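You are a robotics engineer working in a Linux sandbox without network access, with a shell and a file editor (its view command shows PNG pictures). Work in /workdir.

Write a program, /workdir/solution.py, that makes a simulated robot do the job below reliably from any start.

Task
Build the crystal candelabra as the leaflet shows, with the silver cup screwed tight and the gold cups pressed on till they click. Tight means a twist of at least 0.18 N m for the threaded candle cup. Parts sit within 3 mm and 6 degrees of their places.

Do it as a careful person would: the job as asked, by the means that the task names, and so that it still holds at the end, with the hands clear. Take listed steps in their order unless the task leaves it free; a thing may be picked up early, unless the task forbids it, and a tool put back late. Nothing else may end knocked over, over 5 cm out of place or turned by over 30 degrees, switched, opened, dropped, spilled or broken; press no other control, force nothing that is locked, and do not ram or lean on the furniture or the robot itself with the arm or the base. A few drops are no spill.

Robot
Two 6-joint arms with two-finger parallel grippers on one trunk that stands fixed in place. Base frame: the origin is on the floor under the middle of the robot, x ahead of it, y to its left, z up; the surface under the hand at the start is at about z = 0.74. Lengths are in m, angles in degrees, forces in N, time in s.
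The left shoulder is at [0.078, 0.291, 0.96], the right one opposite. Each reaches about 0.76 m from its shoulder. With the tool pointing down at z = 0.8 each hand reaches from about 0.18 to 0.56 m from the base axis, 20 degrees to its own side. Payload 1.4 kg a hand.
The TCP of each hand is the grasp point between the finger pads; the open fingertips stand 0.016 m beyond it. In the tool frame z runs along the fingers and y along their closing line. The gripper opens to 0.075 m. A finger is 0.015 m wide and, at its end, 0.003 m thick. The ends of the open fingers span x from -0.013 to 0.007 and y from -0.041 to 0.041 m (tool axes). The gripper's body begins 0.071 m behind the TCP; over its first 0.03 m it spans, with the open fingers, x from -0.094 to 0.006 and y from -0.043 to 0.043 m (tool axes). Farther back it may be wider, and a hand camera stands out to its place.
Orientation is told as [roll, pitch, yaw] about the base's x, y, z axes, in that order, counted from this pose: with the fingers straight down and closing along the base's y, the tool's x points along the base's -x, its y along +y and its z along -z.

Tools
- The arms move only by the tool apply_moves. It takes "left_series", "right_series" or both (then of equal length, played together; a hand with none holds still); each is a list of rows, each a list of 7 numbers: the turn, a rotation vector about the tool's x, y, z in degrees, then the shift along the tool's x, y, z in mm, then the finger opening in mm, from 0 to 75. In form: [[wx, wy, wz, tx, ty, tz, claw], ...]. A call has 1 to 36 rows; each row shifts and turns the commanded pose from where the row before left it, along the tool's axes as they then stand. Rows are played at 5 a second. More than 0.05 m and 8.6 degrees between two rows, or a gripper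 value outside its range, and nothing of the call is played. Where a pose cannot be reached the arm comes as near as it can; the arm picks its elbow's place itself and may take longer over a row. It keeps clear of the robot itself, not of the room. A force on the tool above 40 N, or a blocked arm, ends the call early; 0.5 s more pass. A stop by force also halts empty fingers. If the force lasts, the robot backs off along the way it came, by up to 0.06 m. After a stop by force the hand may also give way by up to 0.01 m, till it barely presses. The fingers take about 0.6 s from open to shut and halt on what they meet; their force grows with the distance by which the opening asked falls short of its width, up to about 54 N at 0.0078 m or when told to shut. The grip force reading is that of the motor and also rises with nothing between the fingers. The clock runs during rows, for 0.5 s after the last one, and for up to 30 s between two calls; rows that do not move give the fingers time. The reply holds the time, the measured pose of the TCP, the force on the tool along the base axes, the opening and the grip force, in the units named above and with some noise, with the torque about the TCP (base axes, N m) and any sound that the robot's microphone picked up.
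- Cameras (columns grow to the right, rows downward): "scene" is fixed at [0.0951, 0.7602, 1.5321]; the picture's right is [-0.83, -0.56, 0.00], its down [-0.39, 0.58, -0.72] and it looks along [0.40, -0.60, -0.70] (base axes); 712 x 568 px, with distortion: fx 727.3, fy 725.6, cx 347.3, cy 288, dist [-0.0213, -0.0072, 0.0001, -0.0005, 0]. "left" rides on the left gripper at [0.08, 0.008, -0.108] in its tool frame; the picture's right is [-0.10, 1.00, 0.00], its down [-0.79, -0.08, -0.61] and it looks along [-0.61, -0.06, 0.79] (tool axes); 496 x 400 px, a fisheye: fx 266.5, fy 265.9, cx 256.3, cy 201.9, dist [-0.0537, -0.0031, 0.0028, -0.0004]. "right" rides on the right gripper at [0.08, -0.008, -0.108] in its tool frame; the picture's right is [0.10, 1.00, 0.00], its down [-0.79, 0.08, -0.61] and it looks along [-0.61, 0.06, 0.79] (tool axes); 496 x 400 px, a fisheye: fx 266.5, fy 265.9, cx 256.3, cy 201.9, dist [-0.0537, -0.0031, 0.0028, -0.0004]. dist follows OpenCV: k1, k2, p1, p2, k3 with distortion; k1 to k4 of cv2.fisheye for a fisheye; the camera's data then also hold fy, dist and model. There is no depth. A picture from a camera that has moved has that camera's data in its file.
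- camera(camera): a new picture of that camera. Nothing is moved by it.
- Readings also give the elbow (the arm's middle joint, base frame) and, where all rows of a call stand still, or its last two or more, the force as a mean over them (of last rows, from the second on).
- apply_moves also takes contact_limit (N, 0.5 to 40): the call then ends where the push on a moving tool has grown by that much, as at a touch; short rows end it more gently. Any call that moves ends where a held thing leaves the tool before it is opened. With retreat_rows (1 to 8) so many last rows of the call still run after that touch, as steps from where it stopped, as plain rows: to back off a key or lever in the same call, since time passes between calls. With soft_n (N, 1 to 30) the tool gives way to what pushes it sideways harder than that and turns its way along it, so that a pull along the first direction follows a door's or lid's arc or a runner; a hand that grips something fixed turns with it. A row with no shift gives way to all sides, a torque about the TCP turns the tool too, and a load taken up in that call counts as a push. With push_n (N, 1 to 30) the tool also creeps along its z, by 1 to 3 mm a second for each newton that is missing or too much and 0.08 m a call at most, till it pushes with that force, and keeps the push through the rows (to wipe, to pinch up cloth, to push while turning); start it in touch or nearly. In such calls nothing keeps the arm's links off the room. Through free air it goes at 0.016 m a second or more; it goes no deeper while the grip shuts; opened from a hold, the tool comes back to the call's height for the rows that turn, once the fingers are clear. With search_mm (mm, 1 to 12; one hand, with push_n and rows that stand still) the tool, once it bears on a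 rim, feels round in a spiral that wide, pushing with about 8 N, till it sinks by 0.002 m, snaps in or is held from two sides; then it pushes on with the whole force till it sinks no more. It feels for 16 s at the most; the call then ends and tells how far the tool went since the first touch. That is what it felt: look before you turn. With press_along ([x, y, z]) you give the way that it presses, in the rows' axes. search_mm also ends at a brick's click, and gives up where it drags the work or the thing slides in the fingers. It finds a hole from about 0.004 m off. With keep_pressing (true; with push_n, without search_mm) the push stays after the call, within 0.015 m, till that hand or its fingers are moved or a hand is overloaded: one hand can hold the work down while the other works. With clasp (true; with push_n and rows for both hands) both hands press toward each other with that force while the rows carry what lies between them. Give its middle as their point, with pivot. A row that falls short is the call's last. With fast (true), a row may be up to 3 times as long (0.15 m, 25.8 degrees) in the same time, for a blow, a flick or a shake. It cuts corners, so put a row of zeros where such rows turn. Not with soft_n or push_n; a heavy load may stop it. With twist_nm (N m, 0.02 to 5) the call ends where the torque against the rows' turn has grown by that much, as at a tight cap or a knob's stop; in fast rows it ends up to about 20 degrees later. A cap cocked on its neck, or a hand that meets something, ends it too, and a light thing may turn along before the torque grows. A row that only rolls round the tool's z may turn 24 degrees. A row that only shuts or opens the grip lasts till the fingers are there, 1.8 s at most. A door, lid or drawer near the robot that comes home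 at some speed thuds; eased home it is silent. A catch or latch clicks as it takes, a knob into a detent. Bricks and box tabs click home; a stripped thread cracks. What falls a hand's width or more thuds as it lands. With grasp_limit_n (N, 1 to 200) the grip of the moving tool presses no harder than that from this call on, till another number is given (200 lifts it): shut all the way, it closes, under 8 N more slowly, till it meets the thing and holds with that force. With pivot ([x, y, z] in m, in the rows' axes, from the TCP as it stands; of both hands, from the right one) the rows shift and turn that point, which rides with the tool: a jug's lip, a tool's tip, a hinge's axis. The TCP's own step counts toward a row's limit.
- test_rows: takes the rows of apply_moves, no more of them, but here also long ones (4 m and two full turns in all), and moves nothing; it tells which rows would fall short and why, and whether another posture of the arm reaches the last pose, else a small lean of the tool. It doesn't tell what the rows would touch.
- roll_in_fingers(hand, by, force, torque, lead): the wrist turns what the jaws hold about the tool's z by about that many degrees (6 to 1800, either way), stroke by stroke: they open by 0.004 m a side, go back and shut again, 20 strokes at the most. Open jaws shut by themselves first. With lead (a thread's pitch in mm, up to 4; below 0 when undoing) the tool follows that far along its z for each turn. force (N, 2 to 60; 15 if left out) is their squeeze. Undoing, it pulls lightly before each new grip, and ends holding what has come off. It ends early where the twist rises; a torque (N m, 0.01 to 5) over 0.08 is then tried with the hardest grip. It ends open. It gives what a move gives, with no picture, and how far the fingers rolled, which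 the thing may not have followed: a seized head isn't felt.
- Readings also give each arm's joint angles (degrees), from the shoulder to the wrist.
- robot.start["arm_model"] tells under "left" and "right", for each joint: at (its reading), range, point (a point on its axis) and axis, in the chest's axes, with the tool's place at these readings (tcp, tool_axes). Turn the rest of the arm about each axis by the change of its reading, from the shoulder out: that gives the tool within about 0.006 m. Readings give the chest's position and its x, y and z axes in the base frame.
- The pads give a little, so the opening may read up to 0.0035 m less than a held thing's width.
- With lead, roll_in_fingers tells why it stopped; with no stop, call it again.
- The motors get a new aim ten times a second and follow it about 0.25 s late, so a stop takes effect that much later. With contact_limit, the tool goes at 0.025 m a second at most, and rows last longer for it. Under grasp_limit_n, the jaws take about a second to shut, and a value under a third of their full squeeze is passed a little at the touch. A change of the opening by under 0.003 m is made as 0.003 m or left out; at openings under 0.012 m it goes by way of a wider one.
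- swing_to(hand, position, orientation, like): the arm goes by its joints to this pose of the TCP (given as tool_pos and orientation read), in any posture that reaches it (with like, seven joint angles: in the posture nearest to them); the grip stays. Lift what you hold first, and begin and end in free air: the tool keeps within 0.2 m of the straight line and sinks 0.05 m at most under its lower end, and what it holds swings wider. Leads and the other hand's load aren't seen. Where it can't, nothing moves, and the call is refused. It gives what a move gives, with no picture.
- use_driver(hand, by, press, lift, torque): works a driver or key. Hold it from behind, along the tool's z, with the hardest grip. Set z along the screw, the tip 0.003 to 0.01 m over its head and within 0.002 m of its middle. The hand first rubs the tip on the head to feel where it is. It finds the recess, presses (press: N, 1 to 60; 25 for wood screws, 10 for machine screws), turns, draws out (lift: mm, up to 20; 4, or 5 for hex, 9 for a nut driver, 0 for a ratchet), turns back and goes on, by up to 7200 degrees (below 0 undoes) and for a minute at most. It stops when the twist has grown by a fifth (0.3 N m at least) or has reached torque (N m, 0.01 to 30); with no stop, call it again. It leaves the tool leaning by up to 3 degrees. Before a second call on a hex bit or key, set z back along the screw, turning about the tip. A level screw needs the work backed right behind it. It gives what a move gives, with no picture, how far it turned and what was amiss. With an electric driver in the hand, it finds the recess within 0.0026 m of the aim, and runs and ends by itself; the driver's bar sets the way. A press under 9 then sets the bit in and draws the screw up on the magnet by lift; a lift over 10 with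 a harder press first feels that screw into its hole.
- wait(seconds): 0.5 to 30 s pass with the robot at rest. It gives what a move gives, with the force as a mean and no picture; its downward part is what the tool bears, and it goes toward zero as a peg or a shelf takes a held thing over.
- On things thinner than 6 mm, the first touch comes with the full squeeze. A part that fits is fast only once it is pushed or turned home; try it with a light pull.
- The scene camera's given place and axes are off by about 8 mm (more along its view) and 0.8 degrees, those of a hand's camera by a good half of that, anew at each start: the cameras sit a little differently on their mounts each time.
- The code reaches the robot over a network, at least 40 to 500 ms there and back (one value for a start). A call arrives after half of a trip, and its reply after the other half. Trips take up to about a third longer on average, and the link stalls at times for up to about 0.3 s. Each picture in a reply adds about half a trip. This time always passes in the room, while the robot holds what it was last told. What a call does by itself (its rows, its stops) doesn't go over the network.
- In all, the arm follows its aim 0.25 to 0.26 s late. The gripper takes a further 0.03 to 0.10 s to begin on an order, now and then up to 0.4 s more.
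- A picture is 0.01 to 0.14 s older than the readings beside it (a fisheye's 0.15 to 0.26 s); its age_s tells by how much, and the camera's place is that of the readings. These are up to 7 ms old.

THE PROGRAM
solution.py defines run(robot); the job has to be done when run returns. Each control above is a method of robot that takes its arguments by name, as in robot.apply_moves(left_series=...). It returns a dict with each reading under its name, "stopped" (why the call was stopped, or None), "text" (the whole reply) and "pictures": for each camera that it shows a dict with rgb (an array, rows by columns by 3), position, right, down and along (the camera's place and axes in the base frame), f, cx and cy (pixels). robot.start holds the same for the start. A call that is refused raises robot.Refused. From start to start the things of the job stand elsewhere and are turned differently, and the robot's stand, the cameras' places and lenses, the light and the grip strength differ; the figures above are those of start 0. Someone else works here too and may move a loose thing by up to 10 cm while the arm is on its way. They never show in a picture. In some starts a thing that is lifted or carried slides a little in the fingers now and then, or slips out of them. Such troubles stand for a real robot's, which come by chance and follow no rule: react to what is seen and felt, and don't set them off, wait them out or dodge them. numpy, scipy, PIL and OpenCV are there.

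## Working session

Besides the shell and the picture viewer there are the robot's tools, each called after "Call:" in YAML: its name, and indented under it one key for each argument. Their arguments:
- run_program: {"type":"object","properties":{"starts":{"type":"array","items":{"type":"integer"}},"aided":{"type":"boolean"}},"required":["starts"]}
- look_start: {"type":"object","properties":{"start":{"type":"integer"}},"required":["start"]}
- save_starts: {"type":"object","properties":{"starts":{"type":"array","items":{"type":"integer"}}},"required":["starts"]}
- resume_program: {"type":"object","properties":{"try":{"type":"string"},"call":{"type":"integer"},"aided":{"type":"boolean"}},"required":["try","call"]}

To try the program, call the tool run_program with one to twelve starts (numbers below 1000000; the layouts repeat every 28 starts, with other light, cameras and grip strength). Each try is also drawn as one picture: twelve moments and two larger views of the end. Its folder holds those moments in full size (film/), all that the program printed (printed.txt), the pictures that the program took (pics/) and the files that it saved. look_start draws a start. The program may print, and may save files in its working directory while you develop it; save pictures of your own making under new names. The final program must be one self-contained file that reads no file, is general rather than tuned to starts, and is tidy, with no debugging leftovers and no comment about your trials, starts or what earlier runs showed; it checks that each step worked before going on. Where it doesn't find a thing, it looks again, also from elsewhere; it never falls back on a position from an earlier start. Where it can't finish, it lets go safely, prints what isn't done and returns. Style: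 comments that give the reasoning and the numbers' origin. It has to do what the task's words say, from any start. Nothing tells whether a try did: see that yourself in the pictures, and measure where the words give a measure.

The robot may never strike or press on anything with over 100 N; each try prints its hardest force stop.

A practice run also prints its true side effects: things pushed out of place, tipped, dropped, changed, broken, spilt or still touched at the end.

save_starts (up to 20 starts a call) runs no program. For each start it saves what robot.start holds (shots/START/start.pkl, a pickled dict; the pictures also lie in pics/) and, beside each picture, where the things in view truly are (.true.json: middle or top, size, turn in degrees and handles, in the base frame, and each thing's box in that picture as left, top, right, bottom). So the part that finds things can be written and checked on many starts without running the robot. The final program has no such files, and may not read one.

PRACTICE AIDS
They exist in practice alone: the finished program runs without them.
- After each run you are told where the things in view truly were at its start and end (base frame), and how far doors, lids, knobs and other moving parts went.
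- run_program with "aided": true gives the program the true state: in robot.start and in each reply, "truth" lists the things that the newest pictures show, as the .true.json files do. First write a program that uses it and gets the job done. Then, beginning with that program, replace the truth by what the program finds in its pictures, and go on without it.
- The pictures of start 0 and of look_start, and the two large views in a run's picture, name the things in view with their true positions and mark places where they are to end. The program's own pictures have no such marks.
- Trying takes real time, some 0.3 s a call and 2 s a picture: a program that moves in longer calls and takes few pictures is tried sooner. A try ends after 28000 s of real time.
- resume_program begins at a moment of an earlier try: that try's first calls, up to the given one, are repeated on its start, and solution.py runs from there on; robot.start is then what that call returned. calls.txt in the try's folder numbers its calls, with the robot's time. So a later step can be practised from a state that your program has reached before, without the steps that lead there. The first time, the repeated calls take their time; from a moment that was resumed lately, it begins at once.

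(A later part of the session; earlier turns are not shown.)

```bash
cd /workdir; cat src/32_parts.py src/40_fit.py src/45_calib.py
```

```text
# The kit's parts, each upright as in the leaflet with its lowest point at the origin. The sections
# (mm) are fitted to close-up pictures of the parts, good to about 0.3 mm.

def bead(radius, height):
    """A faceted ball with flat ends and a bore."""
    end, belt = (0.52 * radius, 0), (0.87 * radius, 0.2 * height)
    half = [(4.4, 0), end, belt]
    return Lathe(half + [(radius, height / 2)] + [(r, height - z) for r, z in half[::-1]])


def cup(stem, bore):
    """A candle cup on a stem of this length."""
    return Lathe([(bore, 0), (9, 0), (9, stem), (14.5, stem + 5), (14.5, stem + 27), (12.5, stem + 27), (11, stem + 22),
                  (11, stem + 5), (0, stem + 5), (0, stem + 2), (3.8, stem + 2), (3.8, 1.5)])


ROD_TOP = 170
FOOT = Shape("foot", [Lathe([(0, 0), (66, 0), (66, 9.5), (61.5, 12.7), (20, 19.3), (14, 26), (0, 26)]),
                      Lathe([(0, 20), (3.6, 20), (3.6, ROD_TOP - 1.7), (2.4, ROD_TOP), (0, ROD_TOP)])], 4)
LARGE_BALL = Shape("large ball", [bead(21, 34)])
SMALL_BALL = Shape("small ball", [bead(18, 30)])
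RING = Shape("spacer ring", [Lathe([(5.7, 0), (10.5, 0), (14, 2.2), (14, 11.8), (10.5, 14), (5.7, 14), (4.4, 12), (4.4, 2)])])
DISH = Shape("drip dish", [Lathe([(5.5, 0), (24.5, 0), (27, 3), (27, 12), (23.5, 12), (23.5, 4), (5.5, 4)])])
DROP = Shape("drop", [Lathe([(0, 0), (4.2, 13), (4, 47), (8, 47), (8, 57), (5, 60), (3.5, 60), (2.5, 62.5), (0, 62.5)])], 2)
GOLD_CUP = Shape("gold cup", [cup(8, 5.3)])
SILVER_CUP = Shape("silver cup", [cup(14, 4.4)])
CANDLE = Shape("candle", [Lathe([(0, 0), (10.2, 0), (10.2, 89), (1.5, 89), (4, 95), (0, 106)])])
POST = [(0, 0), (12.8, 0), (12.8, 10), (7.3, 15), (7.3, 19), (12, 25), (12, 28), (3.9, 28), (3.9, 39.5), (2.3, 42), (0, 42)]
POSTS = np.array([(120, 0, 0), (-120, 0, 0)])
EYES = np.array([(60, 0, 0), (-60, 0, 0), (0, 60, 0), (0, -60, 0)])
CROSS_ARM = Shape("cross arm", [
    Lathe([(5.6, 0), (14, 0), (14, 16), (5.6, 16), (4.4, 14), (4.4, 2)]), *[Lathe(POST, at) for at in POSTS],
    *[Lathe([(6.2, 0), (10.5, 0), (10.5, 10), (6.2, 10)], at) for at in EYES],
    *[Convex.box((s * a, s * b), (-5.3, 5.3), (0, 10)) for s in (1, -1) for a, b in ((11, 53), (67, 110))],
    *[Convex.box((-5.3, 5.3), (s * 11, s * 53), (0, 10)) for s in (1, -1)]])
# The two wooden blocks that belong to the kit's packing: an empty one, and the one that the candles stand in.
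EMPTY_BLOCK = Shape("empty block", [Convex.box((-100, 100), (-22, 22), (0, 56))], 5)
CANDLE_BLOCK = Shape("candle block", [Convex.box((-95, 95), (-27, 27), (0, 26))], 5)
CANDLE_HOLES = np.array([(-62, 0, 5), (0, 0, 5), (62, 0, 5)])

# Weight (N) and the height of its middle (mm), from the arm's lag with the part in hand.
WEIGHTS = {FOOT: (13.5, 9), LARGE_BALL: (0.8, 17), SMALL_BALL: (0.5, 15), RING: (0.4, 7), DISH: (0.3, 4), DROP: (0.2, 47),
           GOLD_CUP: (0.5, 16), SILVER_CUP: (0.5, 20), CANDLE: (0.25, 42), CROSS_ARM: (3.0, 8)}

# The gripper in the tool frame (mm), carved from pictures that each hand took of the other. A finger
# is given with its pad at y = 0, as rows of height, back edge, front edge and thickness.
FINGER_ROWS = (((16, -2, 7, 3), (0, -17.5, 7.3, 6.5)), ((0, -17.5, 7.3, 6.5), (-40, -64, 8, 23), (-55, -90, 8, 29)),
               ((-55, -90, 8, 29), (-70, -90, 8, 29)))
FINGERS = [Shape("finger", [Convex([(x, s * y, z) for z, back, front, thick in rows for x in (back, front)
                                    for y in (0, thick)]) for rows in FINGER_ROWS], 5) for s in (1, -1)]
PALM = Shape("palm", [Convex.box((-95, 7), (-44, 44), (-88, -69)), Convex.box((-95, -35), (-44, 44), (-69, -56)),
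                      Lathe([(0, -205), (31, -205), (31, -84), (0, -84)], (-44, 0, 0))], 8)
CAMERA = {hand: Shape("camera", [Convex.box((74, 101), np.array([-13, 13]) + 8 * side, (-134, -107)),
                                 Convex.box((-15, 76), np.array([-5, 5]) + 8 * side, (-126, -114))], 6)
          for hand, side in SIDE.items()}


def gripper(hand, tool, gap):
    """The bodies of a hand at a tool pose, fingers first."""
    half = tool.R[..., 1] * np.asarray(gap)[..., None] / 2
    fingers = [Body(shape, tool.shifted(side * half)) for shape, side in zip(FINGERS, (1, -1))]
    return fingers + [Body(PALM, tool), Body(CAMERA[hand], tool)]


# Generous hulls of the upper arm, the forearm and the wrist, each in its link's axes (mm).
LINK_SHAPES = {1: Shape("upper arm", [Convex.box((-40, 40), (-48, 48), (-40, 304))], 15),
               2: Shape("forearm", [Convex([(x + a, y, z + b) for x, z in ((0, 0), (50, 60), (245, 60))
                                            for a in (-36, 36) for b in (-36, 36) for y in (-40, 40)])], 12),
               3: Shape("wrist", [Convex.box((-30, 108), (-36, 36), (-34, 82))], 10)}


# ======================================================================================
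# Fitting shapes to the edges in pictures
# ======================================================================================

def sample(image, pixels, mode=cv2.INTER_LINEAR):
    """The image's values at any array of pixels; zero outside."""
    spots = np.ascontiguousarray(pixels, np.float32).reshape(-1, 2)
    padded = np.zeros((-(-len(spots) // 1024) * 1024 + 1024, 2), np.float32)
    padded[:len(spots)] = spots
    values = cv2.remap(image, padded.reshape(-1, 1024, 2), None, mode)
    return values.reshape((-1,) + image.shape[2:])[:len(spots)].reshape(pixels.shape[:-1] + image.shape[2:])


class EdgeMap:
    """A picture's colour gradients, and from them how strongly an edge of each direction shows."""

    # Brightness and two colour differences. Those count more, since shadows leave them alone.
    CHANNELS = np.array([[0.33, 0.34, 0.33], [0.8, -0.8, 0], [0.4, 0.4, -0.8]], np.float32)

    def __init__(self, rgb):
        image = cv2.GaussianBlur(rgb.astype(np.float32) @ self.CHANNELS.T, (0, 0), 0.6)
        self.dx, self.dy = (cv2.Scharr(image, cv2.CV_32F, *d) / 32 for d in ((1, 0), (0, 1)))
        xx, yy, xy = ((a * b).sum(2) for a, b in ((self.dx, self.dx), (self.dy, self.dy), (self.dx, self.dy)))
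        self.grain = math.sqrt(np.percentile((xx + yy)[100:300, 100:400], 30)) + 0.2
        usual = cv2.GaussianBlur(xx + yy, (0, 0), 1.5) + (2.5 * self.grain) ** 2
        # Doubled-angle form: against a curve's doubled normal it gives about 1 on an edge along the
        # curve, -1 on one across it, and nothing on average in clutter.
        field = np.stack([xx - yy, 2 * xy], -1) / usual[..., None]
        self.fields = {0: field / np.maximum(norm(field), 1)[..., None]}

    def agreement(self, pixels, normals, blur=0):
        if blur not in self.fields:
            self.fields[blur] = cv2.GaussianBlur(self.fields[0], (0, 0), blur) * math.hypot(1, blur)
        field, x, y = sample(self.fields[blur], pixels), normals[..., 0], normals[..., 1]
        return field[..., 0] * (x * x - y * y) + field[..., 1] * 2 * x * y

    def peaks(self, pixels, normals, reach):
        """Edges met along each normal: their offsets (pixels) and their strengths (0 to 1, 0 for none)."""
        steps = np.arange(-reach - 0.5, reach + 0.6, 0.5)
        spots = pixels[:, None] + normals[:, None] * steps[:, None]
        dx, dy = sample(self.dx, spots, cv2.INTER_CUBIC), sample(self.dy, spots, cv2.INTER_CUBIC)
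        x, y = normals[:, 0, None, None], normals[:, 1, None, None]
        across, along = norm(dx * x + dy * y), norm(dy * x - dx * y)
        before, here, after = across[:, :-2], across[:, 1:-1], across[:, 2:]
        offset = steps[1:-1] + 0.25 * (after - before) / np.maximum(2 * here - before - after, 1e-6)
        clear = np.maximum(here**2 - 3 * along[:, 1:-1] ** 2, 0)
        strength = clear / (here**2 + (3 * self.grain) ** 2) * np.sqrt(here / (across.max(1)[:, None] + 1e-6))
        peak = (here > before) & (here >= after)
        return np.where(peak, offset, 0), strength * peak


def freedom(shift, tilt=0.0, spin=0.0, axes=np.eye(3)):
    """How far a pose may be off (one sigma), as columns of turn and shift, in the given axes."""
    sizes = np.r_[tilt, tilt, spin, np.broadcast_to(shift, 3)]
    return (np.kron(np.eye(2), axes) * sizes)[:, sizes > 0]


class Guess:
    """Bodies that move as one, their freedom about a pivot, and how far from it their edges count."""

    def __init__(self, bodies, free, pivot=None, within=np.inf):
        self.bodies, self.free, self.within = bodies, free, within
        self.pivot = bodies[0].middle if pivot is None else pivot
        self.start, self.state = [body.pose for body in bodies], np.zeros(free.shape[1])
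        self.score = self.seen = 0.0

    def set(self, state):
        self.state, move = state, self.free @ state
        for body, pose in zip(self.bodies, self.start):
            body.pose = pose.turned(turn(move[:3]), self.pivot).shifted(move[3:])

    @property
    def centre(self):
        return self.pivot + self.free[3:] @ self.state

    def edges(self, picture, others):
        edges = visible_edges(self.bodies, picture, others)
        return [column[norm(edges[0] - self.centre) < self.within] for column in edges]


def visible_edges(bodies, picture, others):
    """Edge points of the bodies that the picture shows: places, tangents and weights (pixels of edge)."""
    eye, found = picture.camera.p, []
    for body in bodies:
        points, tangents, normals, weights = body.shape.edges(body.pose.local(eye))
        found.append((body.pose @ points, tangents @ body.pose.R.T, normals @ body.pose.R.T, weights))
    points, tangents, normals, weights = [np.concatenate(column) for column in zip(*found)]
    keep = np.nonzero(sample(picture.free, picture.project(points), cv2.INTER_NEAREST))[0]
    keep = keep[~hidden(points[keep] + 0.4 * MM * normals[keep], eye, list(bodies) + others + picture.others)]
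    points, tangents = points[keep], tangents[keep]
    shown = norm(np.cross(tangents, unit(points - eye))) * picture.focal[0] / norm(points - eye)
    return points, tangents, weights[keep] * shown


def edge_normals(picture, points, tangents):
    pixels = picture.project(points)
    return pixels, unit(picture.project(points + 1e-4 * tangents) - pixels)[..., ::-1] * [1, -1]


def search(guess, pictures, others, count=600, blur=1.0):
    """Move the guess to where it agrees best with the pictures (turning it by a few degrees at most).

    Tries `count` states over its freedom, then more round the best of them; returns the best merit.
    """
    random, centre, views = np.random.default_rng(0), guess.centre, [guess.edges(p, others) for p in pictures]

    def merits(states, blur):
        moves = (states - guess.state) @ guess.free.T
        R, total = turn(moves[:, :3]).transpose(0, 2, 1), -2 * (states**2).sum(1)
        for picture, (points, tangents, weights) in zip(pictures, views):
            every = len(points) // 100 + 1
            pixels, normals = edge_normals(picture, centre + moves[:, None, 3:] + (points[::every] - centre) @ R, tangents[::every] @ R)
            total += picture.edges.agreement(pixels, normals, blur) @ weights[::every] * every
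        return total

    size = len(guess.state)
    states = np.r_[[guess.state], random.normal(0, 1.1, (count, size))]
    best = states[np.argsort(-merits(states, blur))[:8]]
    states = (best + random.normal(0, min(0.4, 1.5 * count ** (-1 / size)), (count // 16, 8, size))).reshape(-1, size)
    states = np.r_[best, states]
    total = merits(states, min(blur, 1.0))
    guess.set(states[np.argmax(total)])
    return total.max()


def fit(guesses, pictures, others=(), reach=4.0, play=1.0):
    """Draw the guesses onto the pictures' edges, from up to `reach` pixels away.

    Each camera may be off a little too, alike for all guesses, so their places relative to each
    other come out better than their own. Sets each guess's score (0 to 1) and pixels of edge seen.
    """
    ends = np.cumsum([0] + [len(g.state) for g in guesses] + [6] * len(pictures))
    blocks = [slice(a, b) for a, b in zip(ends, ends[1:])]
    loose, nudges = np.r_[[0.1 * DEG] * 3, [0.3 * MM] * 3] * play, np.zeros((len(pictures), 6))
    tolerances = np.r_[np.geomspace(reach / 2, 0.6, 5), 0.6]
    for round_, tolerance in enumerate(tolerances):
        if round_ % 3 == 0:
            rest = [list(others) + [b for h in guesses if h is not g for b in h.bodies] for g in guesses]
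            edges = [[g.edges(p, r) for p in pictures] for g, r in zip(guesses, rest)]
            frames = [g.bodies[0].pose.inv() for g in guesses]
        now = np.concatenate([g.state for g in guesses] + [nudges.ravel()])
        H, b = np.eye(len(now)), -now
        for guess, block, frame, views in zip(guesses, blocks, frames, edges):
            moved, guess.score, guess.seen = guess.bodies[0].pose @ frame, 0.0, 1e-6
            for picture, own, nudge, (points, tangents, weights) in zip(pictures, blocks[len(guesses):], nudges * loose, views):
                if not len(points):
                    continue
                eye = picture.camera.p
                points, tangents = moved @ points, tangents @ moved.R.T
                shown = points + nudge[3:] + np.cross(nudge[:3], points - eye)
                pixels, normals = edge_normals(picture, shown, tangents)
                offsets, strengths = picture.edges.peaks(pixels, normals, max(2.0, round(2.5 * tolerance)))
                pull = strengths * np.exp(-0.5 * (offsets / tolerance) ** 2)
                miss, sure = (pull * offsets).sum(1) / (pull.sum(1) + 1e-9), pull.max(1)
                slope = ((picture.project(shown[:, None] + 1e-5 * np.eye(3)) - pixels[:, None]) * normals[:, None]).sum(2) / 1e-5
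                J = np.zeros((len(points), len(now)))
                J[:, block] = np.c_[np.cross(points - guess.centre, slope), slope] @ guess.free
                J[:, own] = np.c_[np.cross(points - eye, slope), slope] * loose
                # An edge's errors hang together over some 8 pixels of its length.
                weighted = J.T * (weights * sure / 8 / tolerance**2)
                H, b = H + weighted @ J, b + weighted @ miss
                guess.score, guess.seen = guess.score + weights @ sure, guess.seen + weights.sum()
            guess.score /= guess.seen
        spread = np.linalg.inv(H)
        now = now + 1.3 * spread @ b
        for guess, block in zip(guesses, blocks):
            guess.set(now[block])
            guess.spread = guess.free @ spread[block, block] @ guess.free.T
        nudges = now[ends[len(guesses)]:].reshape(-1, 6)
    return nudges * loose

def find_features(picture):
    """SIFT points off the gripper, as rays in the camera's axes and unit descriptors."""
    grey = cv2.cvtColor(picture.rgb, cv2.COLOR_RGB2GRAY)
    mask = cv2.erode(picture.free.astype(np.uint8), np.ones((9, 9), np.uint8))
    points, looks = cv2.SIFT_create(contrastThreshold=0.02).detectAndCompute(grey, mask)
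    if len(points) < 2:
        return np.zeros((0, 3)), np.zeros((0, 128), np.float32)
    # Large blobs shift with the viewpoint. OpenCV's SIFT reads a quarter pixel too far.
    small = np.array([p.size < 6 for p in points])
    rays = picture.local_rays(np.array([p.pt for p in points]) - 0.25)
    return rays[small], np.sqrt(looks / looks.sum(1, keepdims=True))[small]


def match_features(a, b):
    """Index pairs that choose each other clearly and agree on one relative camera pose."""
    (rays_a, looks_a), (rays_b, looks_b) = a, b
    none = np.zeros((0, 2), int)
    if min(len(rays_a), len(rays_b)) < 15:
        return none
    alike = looks_a @ looks_b.T
    best = alike.argmax(1)
    second, first = (1 - np.partition(alike, -2, axis=1)[:, -2:]).T
    i = np.nonzero((alike.argmax(0)[best] == np.arange(len(best))) & (first < 0.64 * second))[0]
    if len(i) < 15:
        return none
    u, v = rays_a[i], rays_b[best[i]]
    _, good = cv2.findEssentialMat(u[:, :2] / u[:, 2:], v[:, :2] / v[:, 2:], np.eye(3), cv2.RANSAC, 0.999, 0.004)
    return none if good is None or good.sum() < 15 else np.c_[i, best[i]][good[:, 0] > 0]


class Calibration:
    """Bundle adjustment of the arms' errors on whatever points the pictures share."""

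    # What the model leaves unexplained in a single picture (play in the joints).
    PLAY = np.r_[[0.07 * DEG] * 3, [0.15 * MM] * 3]

    def __init__(self, models):
        self.models, self.pictures, self.features, self.matches = models, [], [], []

    def add(self, picture):
        features = find_features(picture)
        self.matches += [(len(self.features), k, match_features(features, known))
                         for k, known in enumerate(self.features)]
        self.pictures.append(picture)
        self.features.append(features)

    def tracks(self):
        """Chains of matched points, one per picture at most, as (picture, track, ray) arrays."""
        chain = {}
        for i, k, pairs in sorted(self.matches, key=lambda m: -len(m[2])):
            for a, b in pairs.tolist():
                one, two = chain.setdefault((i, a), {i: a}), chain.setdefault((k, b), {k: b})
                if one is not two and not one.keys() & two.keys():
                    one.update(two)
                    chain.update({seen: one for seen in two.items()})
        chains = [c for c in {id(c): c for c in chain.values()}.values() if len(c) >= 3]
        seen = [(i, n, self.features[i][0][a]) for n, c in enumerate(chains) for i, a in c.items()]
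        if len(chains) < 100:
            raise Trouble("the pictures share too few points to calibrate the arms")
        return [np.array(column) for column in zip(*seen)]

    def solve(self, rough=20.0):
        """Fit the errors; `rough` is how many pixels the present model may be off."""
        shot, track, local = self.tracks()
        count, points, each = len(self.pictures), track.max() + 1, len(ArmModel.USUAL)
        focal = self.pictures[0].focal[0]
        nudges, weight, far = np.zeros((count, 6)), np.ones(len(shot)), np.ones(len(shot))
        prior = np.r_[ArmModel.SCATTER, ArmModel.SCATTER, np.tile(self.PLAY, count)] ** -2.0

        def total(index, size, values):
            out = np.zeros((size,) + values.shape[1:])
            np.add.at(out, index, values)
            return out

        # The tolerance shrinks step by step, so that wrong matches drop out as the model improves.
        for tolerance in np.r_[np.geomspace(rough, 0.7, 14), [0.7] * 4]:
            eye = np.array([p.camera.p for p in self.pictures])[shot]
            ray = np.einsum("nij,nj->ni", np.array([p.camera.R for p in self.pictures])[shot], local)
            for _ in range(2):
                across = (np.eye(3) - ray[:, :, None] * ray[:, None]) * (weight / far**2)[:, None, None]
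                place = np.linalg.solve(total(track, points, across) + 1e-9 * np.eye(3),
                                        total(track, points, across @ eye[..., None]))[..., 0]
                far = np.maximum(norm(place[track] - eye), 0.1)
            to = unit(place[track] - eye)
            miss = (to - ray) * focal
            weight = (1 + (norm(miss) / tolerance) ** 2) ** -2.0 * (far > 0.1) + 1e-6
            by_point = (np.eye(3) - to[:, :, None] * to[:, None]) * (focal / far)[:, None, None]
            J = np.concatenate([skew(ray) * focal, -by_point, by_point], 2)
            weighted = J.transpose(0, 2, 1) * (weight * 2 / tolerance**2)[:, None, None]
            H, g = weighted @ J, (weighted @ miss[..., None])[..., 0]
            # Eliminate the points (Schur complement), which leaves six unknowns a picture.
            cross = np.zeros((count, 6, points, 3))
            cross[shot, :, track] = H[:, :6, 6:]
            inner = np.linalg.inv(total(track, points, H[:, 6:, 6:]) + 0.01 * np.eye(3))
            through = (cross.reshape(-1, points, 3).transpose(1, 0, 2) @ inner).transpose(1, 0, 2).reshape(6 * count, -1)
            S = -through @ cross.reshape(6 * count, -1).T
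            b = total(shot, count, g[:, :6]).ravel() - through @ total(track, points, g[:, 6:]).ravel()
            T = np.c_[np.zeros((6 * count, 2 * each)), np.eye(6 * count)]
            for i, (picture, own) in enumerate(zip(self.pictures, total(shot, count, H[:, :6, :6]))):
                rows, first = slice(6 * i, 6 * i + 6), each * HANDS.index(picture.hand)
                S[rows, rows] += own
                T[rows, first:first + each] = picture.model.camera_slopes(picture.read, picture.torque)
            now = np.concatenate([self.models[h].errors - ArmModel.USUAL for h in HANDS] + [nudges.ravel()])
            step = -np.linalg.solve(T.T @ S @ T + np.diag(prior), T.T @ b + prior * now)
            for k, hand in enumerate(HANDS):
                self.models[hand].set(self.models[hand].errors + step[each * k:each * (k + 1)])
            nudges += step[2 * each:].reshape(-1, 6)
            for picture, nudge in zip(self.pictures, nudges):
                picture.place(nudge)
        self.nudges = nudges
        self.support = np.bincount(shot, norm(miss) < 1, count)
        self.points = place[np.bincount(track, norm(miss) < 0.7, points) >= 4]
        return float(np.median(norm(miss)))
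```

```bash
cd /workdir; cat src/47_chart.py src/50_motion.py
```

```text
# ======================================================================================
# Finding things on the table
# ======================================================================================

MAT_EDGE = 0.27  # the grey mat begins somewhat nearer than this; before it the table is bare wood
OBLONG = (CROSS_ARM, EMPTY_BLOCK, CANDLE_BLOCK)
# The colours of things, the main one first, as `tints` gives them (red over green, green over blue).
GOLD, DULL_GOLD, WOOD, GREY = (0.25, 0.72), (0.18, 0.5), (0.31, 0.4), (0, 0)
COLOURS = {FOOT: [GOLD], CROSS_ARM: [GOLD, DULL_GOLD], RING: [DULL_GOLD, GOLD], GOLD_CUP: [DULL_GOLD, GOLD],
           EMPTY_BLOCK: [WOOD], CANDLE_BLOCK: [WOOD], DISH: [GREY], LARGE_BALL: [GREY], SILVER_CUP: [(0.12, 0.03)],
           SMALL_BALL: [(0.44, -0.12)], DROP: [(0.28, -0.44), (0.12, -0.2), GOLD, DULL_GOLD], CANDLE: [(0.3, -0.05)]}


def grid(*axes):
    return np.stack(np.meshgrid(*axes, indexing="ij"), -1)


def disc(radius):
    return cv2.getStructuringElement(cv2.MORPH_ELLIPSE, (2 * radius + 1, 2 * radius + 1))


def tints(picture):
    """Per pixel: brightness, red over green, green over blue (logarithms) and edge strength, less those of the mat."""
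    mix = np.array([[1 / 3, 1 / 3, 1 / 3], [1, -1, 0], [0, 1, -1]], np.float32)
    logs = np.log(cv2.GaussianBlur(picture.rgb.astype(np.float32), (0, 0), 0.7) + 8) @ mix.T
    slope = np.sqrt(sum((cv2.Scharr(logs, cv2.CV_32F, *d) ** 2).sum(2) for d in ((1, 0), (0, 1)))) / 32
    values = np.dstack([logs, cv2.GaussianBlur(slope, (0, 0), 1.5)])
    # Most of what lies in the arms' reach is bare mat.
    pixels = picture.project(grid(np.arange(0.25, 0.65, 0.01), np.arange(-0.55, 0.55, 0.01), [TABLE]))
    shown = sample(picture.free, pixels, cv2.INTER_NEAREST) > 0
    return values - np.median(sample(values, pixels[shown]) if shown.sum() > 50 else values[picture.free > 0], 0)


def oddness(values):
    """How little such tints look like the mat or a shadow on it: from 1 on, something is there."""
    return np.maximum.reduce([values[..., 3] / 0.035, norm(values[..., 1:3]) / 0.07, values[..., 0] / 0.35])


def resting(shape, tilt, yaw):
    """The pose in which a shape rests on the table with its middle over the origin."""
    R = about(2, yaw) @ about(1, tilt)
    return Pose(R, np.r_[-(R @ shape.middle)[:2], TABLE - (shape.hull @ R[2]).min()])


class Chart:
    """The table from above, as most of the pictures that look past the known bodies agree on it.

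    Each cell holds the tints there and the slant of the lines of sight (x and y per height).
    `barred` marks cells that an earlier chart has shown to lie under some wide thing.
    """

    CELL, LEVEL = 2 * MM, TABLE + 8 * MM
    CELLS = grid(np.arange(0.14, 0.86, CELL), np.arange(-0.76, 0.76, CELL), [LEVEL])[:, :, 0]

    def __init__(self, pictures, known, barred=False):
        self.pictures, self.barred = pictures, barred
        layers = np.full((len(pictures),) + self.CELLS.shape[:2] + (6,), np.nan, np.float16)
        for layer, picture in zip(layers, pictures):
            way = picture.camera.p - self.CELLS
            steep = norm(way[..., :2]) < 1.4 * way[..., 2]
            pixels = picture.project(self.CELLS[steep])
            shown = sample(picture.blank(picture.free.copy(), known + picture.others), pixels, cv2.INTER_NEAREST)
            values = np.c_[sample(tints(picture), pixels), way[steep][:, :2] / way[steep][:, 2:]]
            layer[steep] = np.where(shown[:, None], values, np.nan)
        layers.sort(0)
        middle = np.maximum(np.isfinite(layers[..., 0]).sum(0) - 1, 0) // 2
        self.values = np.nan_to_num(np.take_along_axis(layers, middle[None, :, :, None], 0)[0].astype(np.float32))

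    def footprint(self, body):
        """The cells under a body that stands over the origin, on a square round it."""
        half = int(body.shape.radius / self.CELL) + 7
        mask = np.zeros((2 * half + 1, 2 * half + 1), np.uint8)
        for solid in body.shape.solids:
            dots = (body.pose @ solid.creases[0])[:, 1::-1] / self.CELL + half
            cv2.fillConvexPoly(mask, cv2.convexHull((dots * 4).astype(np.int32)), 1, shift=2)
        return mask

    def erase(self, body, margin=12 * MM):
        near = norm(self.CELLS - body.middle) < body.shape.radius + margin
        near[near] = body.distance(self.CELLS[near]) < margin
        self.values[near, :4] = 0

    def wide(self):
        """The cells under things much wider than any small part, such as the leaflet; the bare wood in front is none."""
        odd = (oddness(self.values) > 0.6) & (self.CELLS[..., 0] > MAT_EDGE)
        return self.barred | (cv2.dilate(cv2.erode(odd.astype(np.uint8), disc(19)), disc(21)) > 0)

    def seeds(self, shape, tilt, count):
        """The likeliest places of a shape that rests with this tilt: how likely, and the poses worth trying there."""
        odd = np.clip(oddness(self.values), 0, 1)
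        alike = np.exp(-0.5 * (norm(self.values[:, :, None, 1:3] - COLOURS[shape]) / 0.13) ** 2) * odd[..., None]
        # Its main colour has to be near, and it is no piece of something much wider than itself.
        evidence = np.minimum(alike.max(2), cv2.dilate(alike[..., 0], disc(11)))
        if shape not in OBLONG and shape is not FOOT:
            evidence *= ~self.wide()
        yaws = np.arange(0, 180, 5) if shape in OBLONG else np.arange(0, 360, 20) if tilt % 180 else [0]
        bodies, maps = [Body(shape, resting(shape, tilt * DEG, yaw * DEG)) for yaw in yaws], []
        for inside in map(self.footprint, bodies):
            beside = cv2.dilate(inside, disc(6)) - cv2.dilate(inside, disc(3))
            maps.append(cv2.filter2D(evidence, -1, inside / inside.sum() - 0.8 * beside / beside.sum()))
        maps, seeds = np.array(maps), []
        # What stands higher than the chart's level shows too far from the cameras.
        places = self.CELLS[..., :2] + self.values[..., 4:] * (min(bodies[0].middle[2], TABLE + 30 * MM) - self.LEVEL)
        in_reach = (np.hypot(places[..., 0] - 0.06, np.abs(places[..., 1]) - 0.3) < 0.79) & (places[..., 0] > 0.17)
        best = maps.max(0) * in_reach
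        while len(seeds) < count and best.max() > 0.12:
            apart = norm(self.CELLS - self.CELLS[np.unravel_index(best.argmax(), best.shape)])
            near, at = maps[:, apart < 9 * MM], places[apart < 9 * MM]
            good = np.nonzero(near.max(1) >= (1 if shape in OBLONG else 0.75) * near.max())[0]
            seeds.append((best.max(), [bodies[k].pose.shifted(np.r_[at[near[k].argmax()], 0]) for k in good]))
            best[apart < max(28 * MM, 0.6 * shape.radius)] = 0
        return seeds

    def clutter(self):
        """Surface dots of whatever else stands on the mat, as high as no two pictures show the mat behind it."""
        odd = cv2.morphologyEx((oddness(self.values) > 1).astype(np.uint8), cv2.MORPH_OPEN, disc(3))
        odd = ndimage.binary_fill_holes(odd & (self.CELLS[..., 0] > MAT_EDGE))[::4, ::4]
        heights = np.arange(2, 320, 8) * MM
        points = (self.CELLS[::4, ::4] * [1, 1, 0])[:, :, None] + UP * (TABLE + heights[:, None])
        through = np.zeros((odd.sum(), len(heights)))
        for picture in self.pictures:
            bare = picture.blank(picture.free & (oddness(tints(picture)) < 0.6), picture.others)
            below = points[odd][..., 2] < picture.camera.p[2] - 0.03
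            through += below * sample(cv2.erode(bare, disc(1)), picture.project(points[odd]), cv2.INTER_NEAREST)
        solid = np.zeros(points.shape[:3], bool)
        solid[odd] = np.logical_and.accumulate(through < 2, 1)
        return points[solid & ~ndimage.binary_erosion(solid, border_value=1)]


def best_views(body, pictures, others, count):
    """The pictures that show most of a body."""
    dots = body.dots()[::max(1, len(body.shape.dots) // 24)]
    worth = []
    for picture in pictures:
        shown = dots[sample(picture.free, picture.project(dots), cv2.INTER_NEAREST) > 0]
        if len(shown):
            shown = shown[~hidden(shown + UP * 8 * MM, picture.camera.p, others + picture.others)]
        worth.append(len(shown) / norm(picture.camera.p - body.middle) ** 2)
    return [pictures[k] for k in np.argsort(worth)[::-1][:count] if worth[k] > 0]


def on_table(bodies, shift, spin, rise=0.0):
    """A guess for a body that, with all that it bears, may have been shifted and turned on the table."""
    upright = bodies[0].shape not in OBLONG and abs(bodies[0].pose.axis[2]) > 0.99
    return Guess(bodies, freedom([shift, shift, rise], 0, 0 if upright else spin))


def try_poses(shape, poses, pictures, others, rise=0.0):
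    """Fit a shape from the most promising of these poses; returns the best guess, with its score."""
    views = best_views(Body(shape, poses[0]), pictures, others, 8)
    shift, spin = (9 * MM, 3 * DEG) if shape in OBLONG else (5 * MM, 7 * DEG)
    guesses = [on_table([Body(shape, pose)], shift, spin, max(rise - 1.5 * MM, 0)) for pose in poses]
    if len(guesses) > 5:
        guesses = sorted(guesses, key=lambda guess: -search(guess, views[:5], others, 400, 1.5))[:5]
    for k, rough in enumerate(guesses):
        search(rough, views, others, 600, 1.5)
        guesses[k] = on_table(rough.bodies, 2 * MM, spin / 2, rise)
        search(guesses[k], views, others, 600)
        fit([guesses[k]], views, others)
    return max(guesses, key=lambda guess: guess.score)

# ======================================================================================
# Keeping clear of things, and moving an arm
# ======================================================================================

class Obstacles:
    """Surface dots to keep clear of, sorted into cells so that most can be ruled out at once."""

    def __init__(self, dots):
        dots = np.concatenate([[(0, 0, -1.0)], *dots])
        cells, index, self.counts = np.unique(np.floor(dots / (16 * MM)) @ [1, 1e3, 1e6],
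                                              return_inverse=True, return_counts=True)
        self.dots, self.firsts = dots[np.argsort(index)], np.cumsum(self.counts) - self.counts
        low, high = np.minimum.reduceat(self.dots, self.firsts), np.maximum.reduceat(self.dots, self.firsts)
        self.centres, self.radii = (low + high) / 2, norm(high - low) / 2

    def gap(self, body, within):
        """The body's distance from the dots at each of its poses, told only up to `within`."""
        poses = body.pose[...]
        gaps, middles, reach = np.full(len(poses.p), within), poses @ body.shape.middle, body.shape.radius + within
        beyond = np.maximum(middles.min(0, initial=9) - self.centres, self.centres - middles.max(0, initial=-9)).max(1)
        cells = np.nonzero(beyond < self.radii + reach)[0]
        pose, cell = np.nonzero(cdist(middles, self.centres[cells]) < self.radii[cells] + reach)
        cell = cells[cell]
        rough = body.shape.distance(poses[pose].local(self.centres[cell]))
        np.minimum.at(gaps, pose, rough + self.radii[cell])
        near = (rough - self.radii[cell] < gaps[pose]) & (gaps[pose] > 0)
        pose, cell = pose[near], cell[near]
        counts = self.counts[cell]
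        dot = np.repeat(self.firsts[cell] - np.cumsum(counts) + counts, counts) + np.arange(counts.sum())
        pose = np.repeat(pose, counts)
        np.minimum.at(gaps, pose, body.shape.distance(poses[pose].local(self.dots[dot])))
        return gaps


def height(body):
    """How far the body's lowest point is above the table."""
    return body.pose.p[..., 2] + (body.pose.R[..., 2, :] @ body.shape.hull.T).min(-1) - TABLE


def off_trunk(body):
    """How far a body is from where the controller would hold it off the robot itself.

    Postures that it refuses come within about 0.025 m of a bench (x up to 0.153, z up to 0.855) or of
    the arms' stands on it (0.054 m round each first axis, z up to 1.005).
    """
    x, y, z = np.moveaxis(body.pose.p[..., None, :] + body.shape.corners @ body.pose.R.swapaxes(-1, -2), -1, 0)
    stand = np.hypot(np.maximum(np.hypot(x - 0.06, np.abs(y) - 0.3) - 0.054, 0), np.maximum(z - 1.005, 0))
    return np.minimum(np.hypot(np.maximum(x - 0.153, 0), np.maximum(z - 0.855, 0)), stand).min(-1) - 0.022


def ways_out(tool):
    """Directions in which an open hand may leave what stands between its fingers."""
    level = unit(tool.axis * [1, 1, 0] - 0.01 * tool.R[:, 0])
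    return unit(np.array([-tool.axis, UP - tool.axis, UP, -level, 0.3 * UP - level]))


def joint_line(a, b, step):
    """Postures from a (left out) to b, so that no part of the arm moves much more than a step between two."""
    count = max(1, math.ceil(norm((b - a) * JOINT_LEVERS) / step))
    return a + (b - a) * (np.arange(1, count + 1) / count)[:, None]


JOINT_LEVERS = np.array([0.5, 0.5, 0.45, 0.25, 0.2, 0.14])  # about how far the hand is from each axis


class Arm:
    """One arm in true coordinates, with the part that it holds."""

    def __init__(self, rig, hand):
        self.rig, self.hand, self.model = rig, hand, ArmModel(hand)
        self.aim, self.claw = self.read, 75 * MM
        # The part in the fingers, its pose in the tool frame, the grip that was meant, and the gap that it gave.
        self.held = self.in_hand = self.grip = self.width = None
        self.load = NO_LOAD  # what the command makes up for

    @property
    def other(self):
        return self.rig.arms[OTHER[self.hand]]

    def reading(self, name):
        return np.asarray(self.rig.reading[f"{self.hand}_{name}"], float)

    @property
    def read(self):
        roll, pitch, yaw = self.reading("orientation") * DEG
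        return Pose(about(2, yaw) @ about(1, pitch) @ about(0, roll) @ np.diag([-1.0, 1, -1]), self.reading("tool_pos"))

    @property
    def q(self):
        read = inverse(self.model.stated, self.read)
        return self.model.true_joints(read, self.model.torque(read, self.load))

    @property
    def tool(self):
        return forward(self.model.base, self.q)

    @property
    def gap(self):
        return float(self.reading("finger_gap"))

    def joints(self, tool):
        return inverse(self.model.base, tool)

    def bodies(self, q=None, gap=None):
        """Fingers, palm, camera and links, now or at the given postures."""
        q = self.q if q is None else q
        origins, axes = link_frames(self.model.base, q)
        links = [Body(shape, Pose(axes[..., k, :, :], origins[..., k, :])) for k, shape in LINK_SHAPES.items()]
        gap = gap if gap is not None else self.gap if self.held else self.claw
        return gripper(self.hand, forward(self.model.base, q), gap) + links

    def clearance(self, q, obstacles, gap=None, cargo=None, within=0.03, table=True):
        """For each posture, how far the arm and its cargo (a body in the tool frame) are from table and obstacles."""
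        bodies = self.bodies(q, gap)
        if cargo:
            bodies.append(Body(cargo.shape, forward(self.model.base, q) @ cargo.pose))
        clear = np.minimum.reduce([height(body) for body in bodies if table] + [np.full(len(q), within)]
                                  + [off_trunk(body) for body in bodies[:4] + bodies[6:]])
        for body in bodies:
            live = np.nonzero(clear > 0)[0]
            clear[live] = np.minimum(clear[live], obstacles.gap(Body(body.shape, body.pose[live]), within))
        return clear

    @property
    def cargo(self):
        return self.held and Body(self.held.shape, self.in_hand)

    def has_room(self, q, obstacles, margin):
        """Whether the arm can take all of these postures, and keeps a margin from things in them."""
        q = q.reshape(-1, 6)
        return self.model.slack(q).min() > 1 * DEG and self.clearance(q, obstacles, cargo=self.cargo).min() > margin

    def route(self, goal, obstacles, margin=18 * MM):
        """A free way to a posture: straight if it can be, else over a roadmap whose legs are checked on demand."""
        if self.model.slack(goal) < -0.5 * DEG:
            raise NoWay(f"out of reach of the {self.hand} arm")
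        ends = np.array([self.q, goal])
        room = self.clearance(ends, obstacles, cargo=self.cargo)
        room -= 0.3 * np.abs(room)

        def free(q):
            # Near an end that is itself close to something, the margin is only built up gradually.
            need = (room + cdist(q * JOINT_LEVERS, ends * JOINT_LEVERS) ** 2 / 1.5).min(1)
            return self.clearance(q, obstacles, cargo=self.cargo, within=margin) >= np.minimum(need, margin)

        nodes, random = ends, np.random.default_rng(0)
        blocked, known = {}, set()
        for spread in (0, 0.15, 0.3, 0.6):
            if spread:
                more = ends[0] + (ends[1] - ends[0]) * random.uniform(-0.1, 1.1, (150, 1)).clip(0, 1)
                more += random.normal(0, spread, more.shape) - np.array([0, 1, 0.5, -1, 0, 0]) * spread
                # The way out of a tight place is mostly straight back or up.
                for tool in (forward(self.model.base, end) for end in ends if len(nodes) == 2):
                    out = ways_out(tool)[:, None] * np.array([0.03, 0.06, 0.11])[:, None]
                    more = np.r_[self.joints(tool.shifted(np.r_[out.reshape(-1, 3), out[:, 2] + 0.1 * UP])), more]
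                more = more[self.model.slack(more) > 1 * DEG]
                nodes = np.r_[nodes, more[free(more)][:80]]
            cost, hands = cdist(nodes * JOINT_LEVERS, nodes * JOINT_LEVERS) + 0.05, forward(self.model.base, nodes).p
            legs, news = hands - hands[:, None], list(blocked.items())
            for _ in range(80):
                # Legs that take the hand past a place where another leg was blocked are tried later.
                for (i, k), place in news:
                    share = np.clip((legs * (place - hands)[:, None]).sum(2) / (norm(legs) ** 2 + 1e-9), 0, 1)
                    cost += 0.08 * np.exp(-(norm((hands - place)[:, None] + share[..., None] * legs) / 0.04) ** 2)
                    cost[i, k] = cost[k, i] = np.inf
                before, path = dijkstra(cost, indices=1, return_predecessors=True)[1], [0]
                if before[0] < 0:
                    break
                while path[-1] != 1:
                    path.append(before[path[-1]])
                for leg in zip(path, path[1:]):
                    if leg not in known:
                        line = joint_line(nodes[leg[0]], nodes[leg[1]], 12 * MM)
                        if len(hits := line[~free(line)]):
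                            news = [(leg, forward(self.model.base, hits[len(hits) // 2]).p)]
                            blocked.update(news)
                            break
                    known.add(leg)
                else:
                    return nodes[path]
        if margin > 10 * MM:
            return self.route(goal, obstacles, 7 * MM)
        raise NoWay(f"no free way for the {self.hand} arm")

    def rows(self, aims):
        """Rows that take the commanded pose through these poses."""
        return [[*np.r_[rotvec(last.R.T @ aim.R) / DEG, last.local(aim.p) / MM].tolist(), float(np.clip(self.claw / MM, 0, 75))]
                for last, aim in zip([self.aim] + aims, aims)]

    def play(self, aims, **options):
        """Command these poses in turn; returns why the move was stopped, if it was."""
        for some in (aims[first:first + 36] for first in range(0, len(aims), 36)):
            stopped = self.rig.call("apply_moves", **{f"{self.hand}_series": self.rows(some)}, **options)
            if not stopped and "out of reach" in self.rig.reading["text"]:
                stopped = "held back by its reach"
            self.aim = self.command(self.q, self.load) if stopped else some[-1]
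            if stopped and self.held:
                self.rig.call("wait", seconds=1)  # if the part is gone, the fingers shut meanwhile
            self.rig.check_hands()
            if stopped:
                return stopped
        return None

    def command(self, q, load):
        """What to ask of the soft joints so that they come to rest at q under this load."""
        lead = load_torque(self.model.base, q, load) / STIFFNESS
        return forward(self.model.stated, self.model.read_joints(q, load) - lead)

    @property
    def lag(self):
        """How far the tool trails its command for other reasons than its load: friction, or a touch."""
        return self.aim.minus(self.command(self.q, self.load))

    def follow(self, nodes):
        """Travel through these postures, at some two thirds of what a row may do."""
        # The commanded pose is only known by adding up rows; on average it has no lag.
        self.aim = self.aim.plus(-0.3 * self.lag)
        legs = [joint_line(a, b, 2 * MM) for a, b in zip(nodes, nodes[1:])]
        corners = np.cumsum([len(leg) for leg in legs]) - 1
        dense, aims, last = self.command(np.concatenate(legs), self.load), [], self.aim
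        for k in range(corners[-1] + 1):
            move = dense[k].minus(last)
            if k in corners or norm(move[:3]) > 7 * DEG or norm(move[3:]) > 35 * MM:
                aims.append(last := dense[k])
        if stopped := self.play(aims + [last]):
            raise Trouble(f"the {self.hand} arm was {stopped}")

    def line(self, start, goal, step=10 * MM):
        """Postures on the straight line from one tool pose (left out) to another."""
        move = goal.minus(start)
        count = max(1, math.ceil(norm(move[3:]) / step), math.ceil(norm(move[:3]) / (5 * DEG)))
        return self.joints(start.plus(move * (np.arange(1, count + 1) / count)[:, None]))

    def glide(self, goal, step=10 * MM, load=None):
        """Move the tool straight to a pose, keeping its present lag; a new load is taken up first."""
        lag, load, aims = self.lag, self.load if load is None else load, []
        ramp = int(norm(load[:3] - self.load[:3]) / 3)
        for k in range(ramp):
            force = self.load[:3] + (load[:3] - self.load[:3]) * (k + 1) / (ramp + 1)
            aims.append(self.command(self.q, np.r_[force, load[3:]]).plus(lag))
        q = self.line(self.tool, goal, step)
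        if self.model.slack(q).min() < -1 * DEG:
            raise Trouble(f"out of reach of the {self.hand} arm")
        line, self.load = self.command(q, load).plus(lag), load
        return self.play(aims + [line[k] for k in [*range(len(q)), -1]])

    def settle(self, goal, within=1 * MM, tries=3):
        """Work off what friction has left of a move."""
        for _ in range(tries):
            if norm(goal.p - self.tool.p) < within:
                break
            self.glide(goal)

    def weight(self, share=1.0):
        """The load of the part in the fingers."""
        weight, middle = WEIGHTS[self.held.shape]
        return np.r_[-UP * weight * share, self.in_hand @ (UP * middle * MM)]

    def relax(self):
        """Stop pressing on whatever the hand touches."""
        self.aim = self.command(self.q, self.load)

    def set_claw(self, opening, **options):
        self.claw = opening
        return self.play([self.aim], **options)
```

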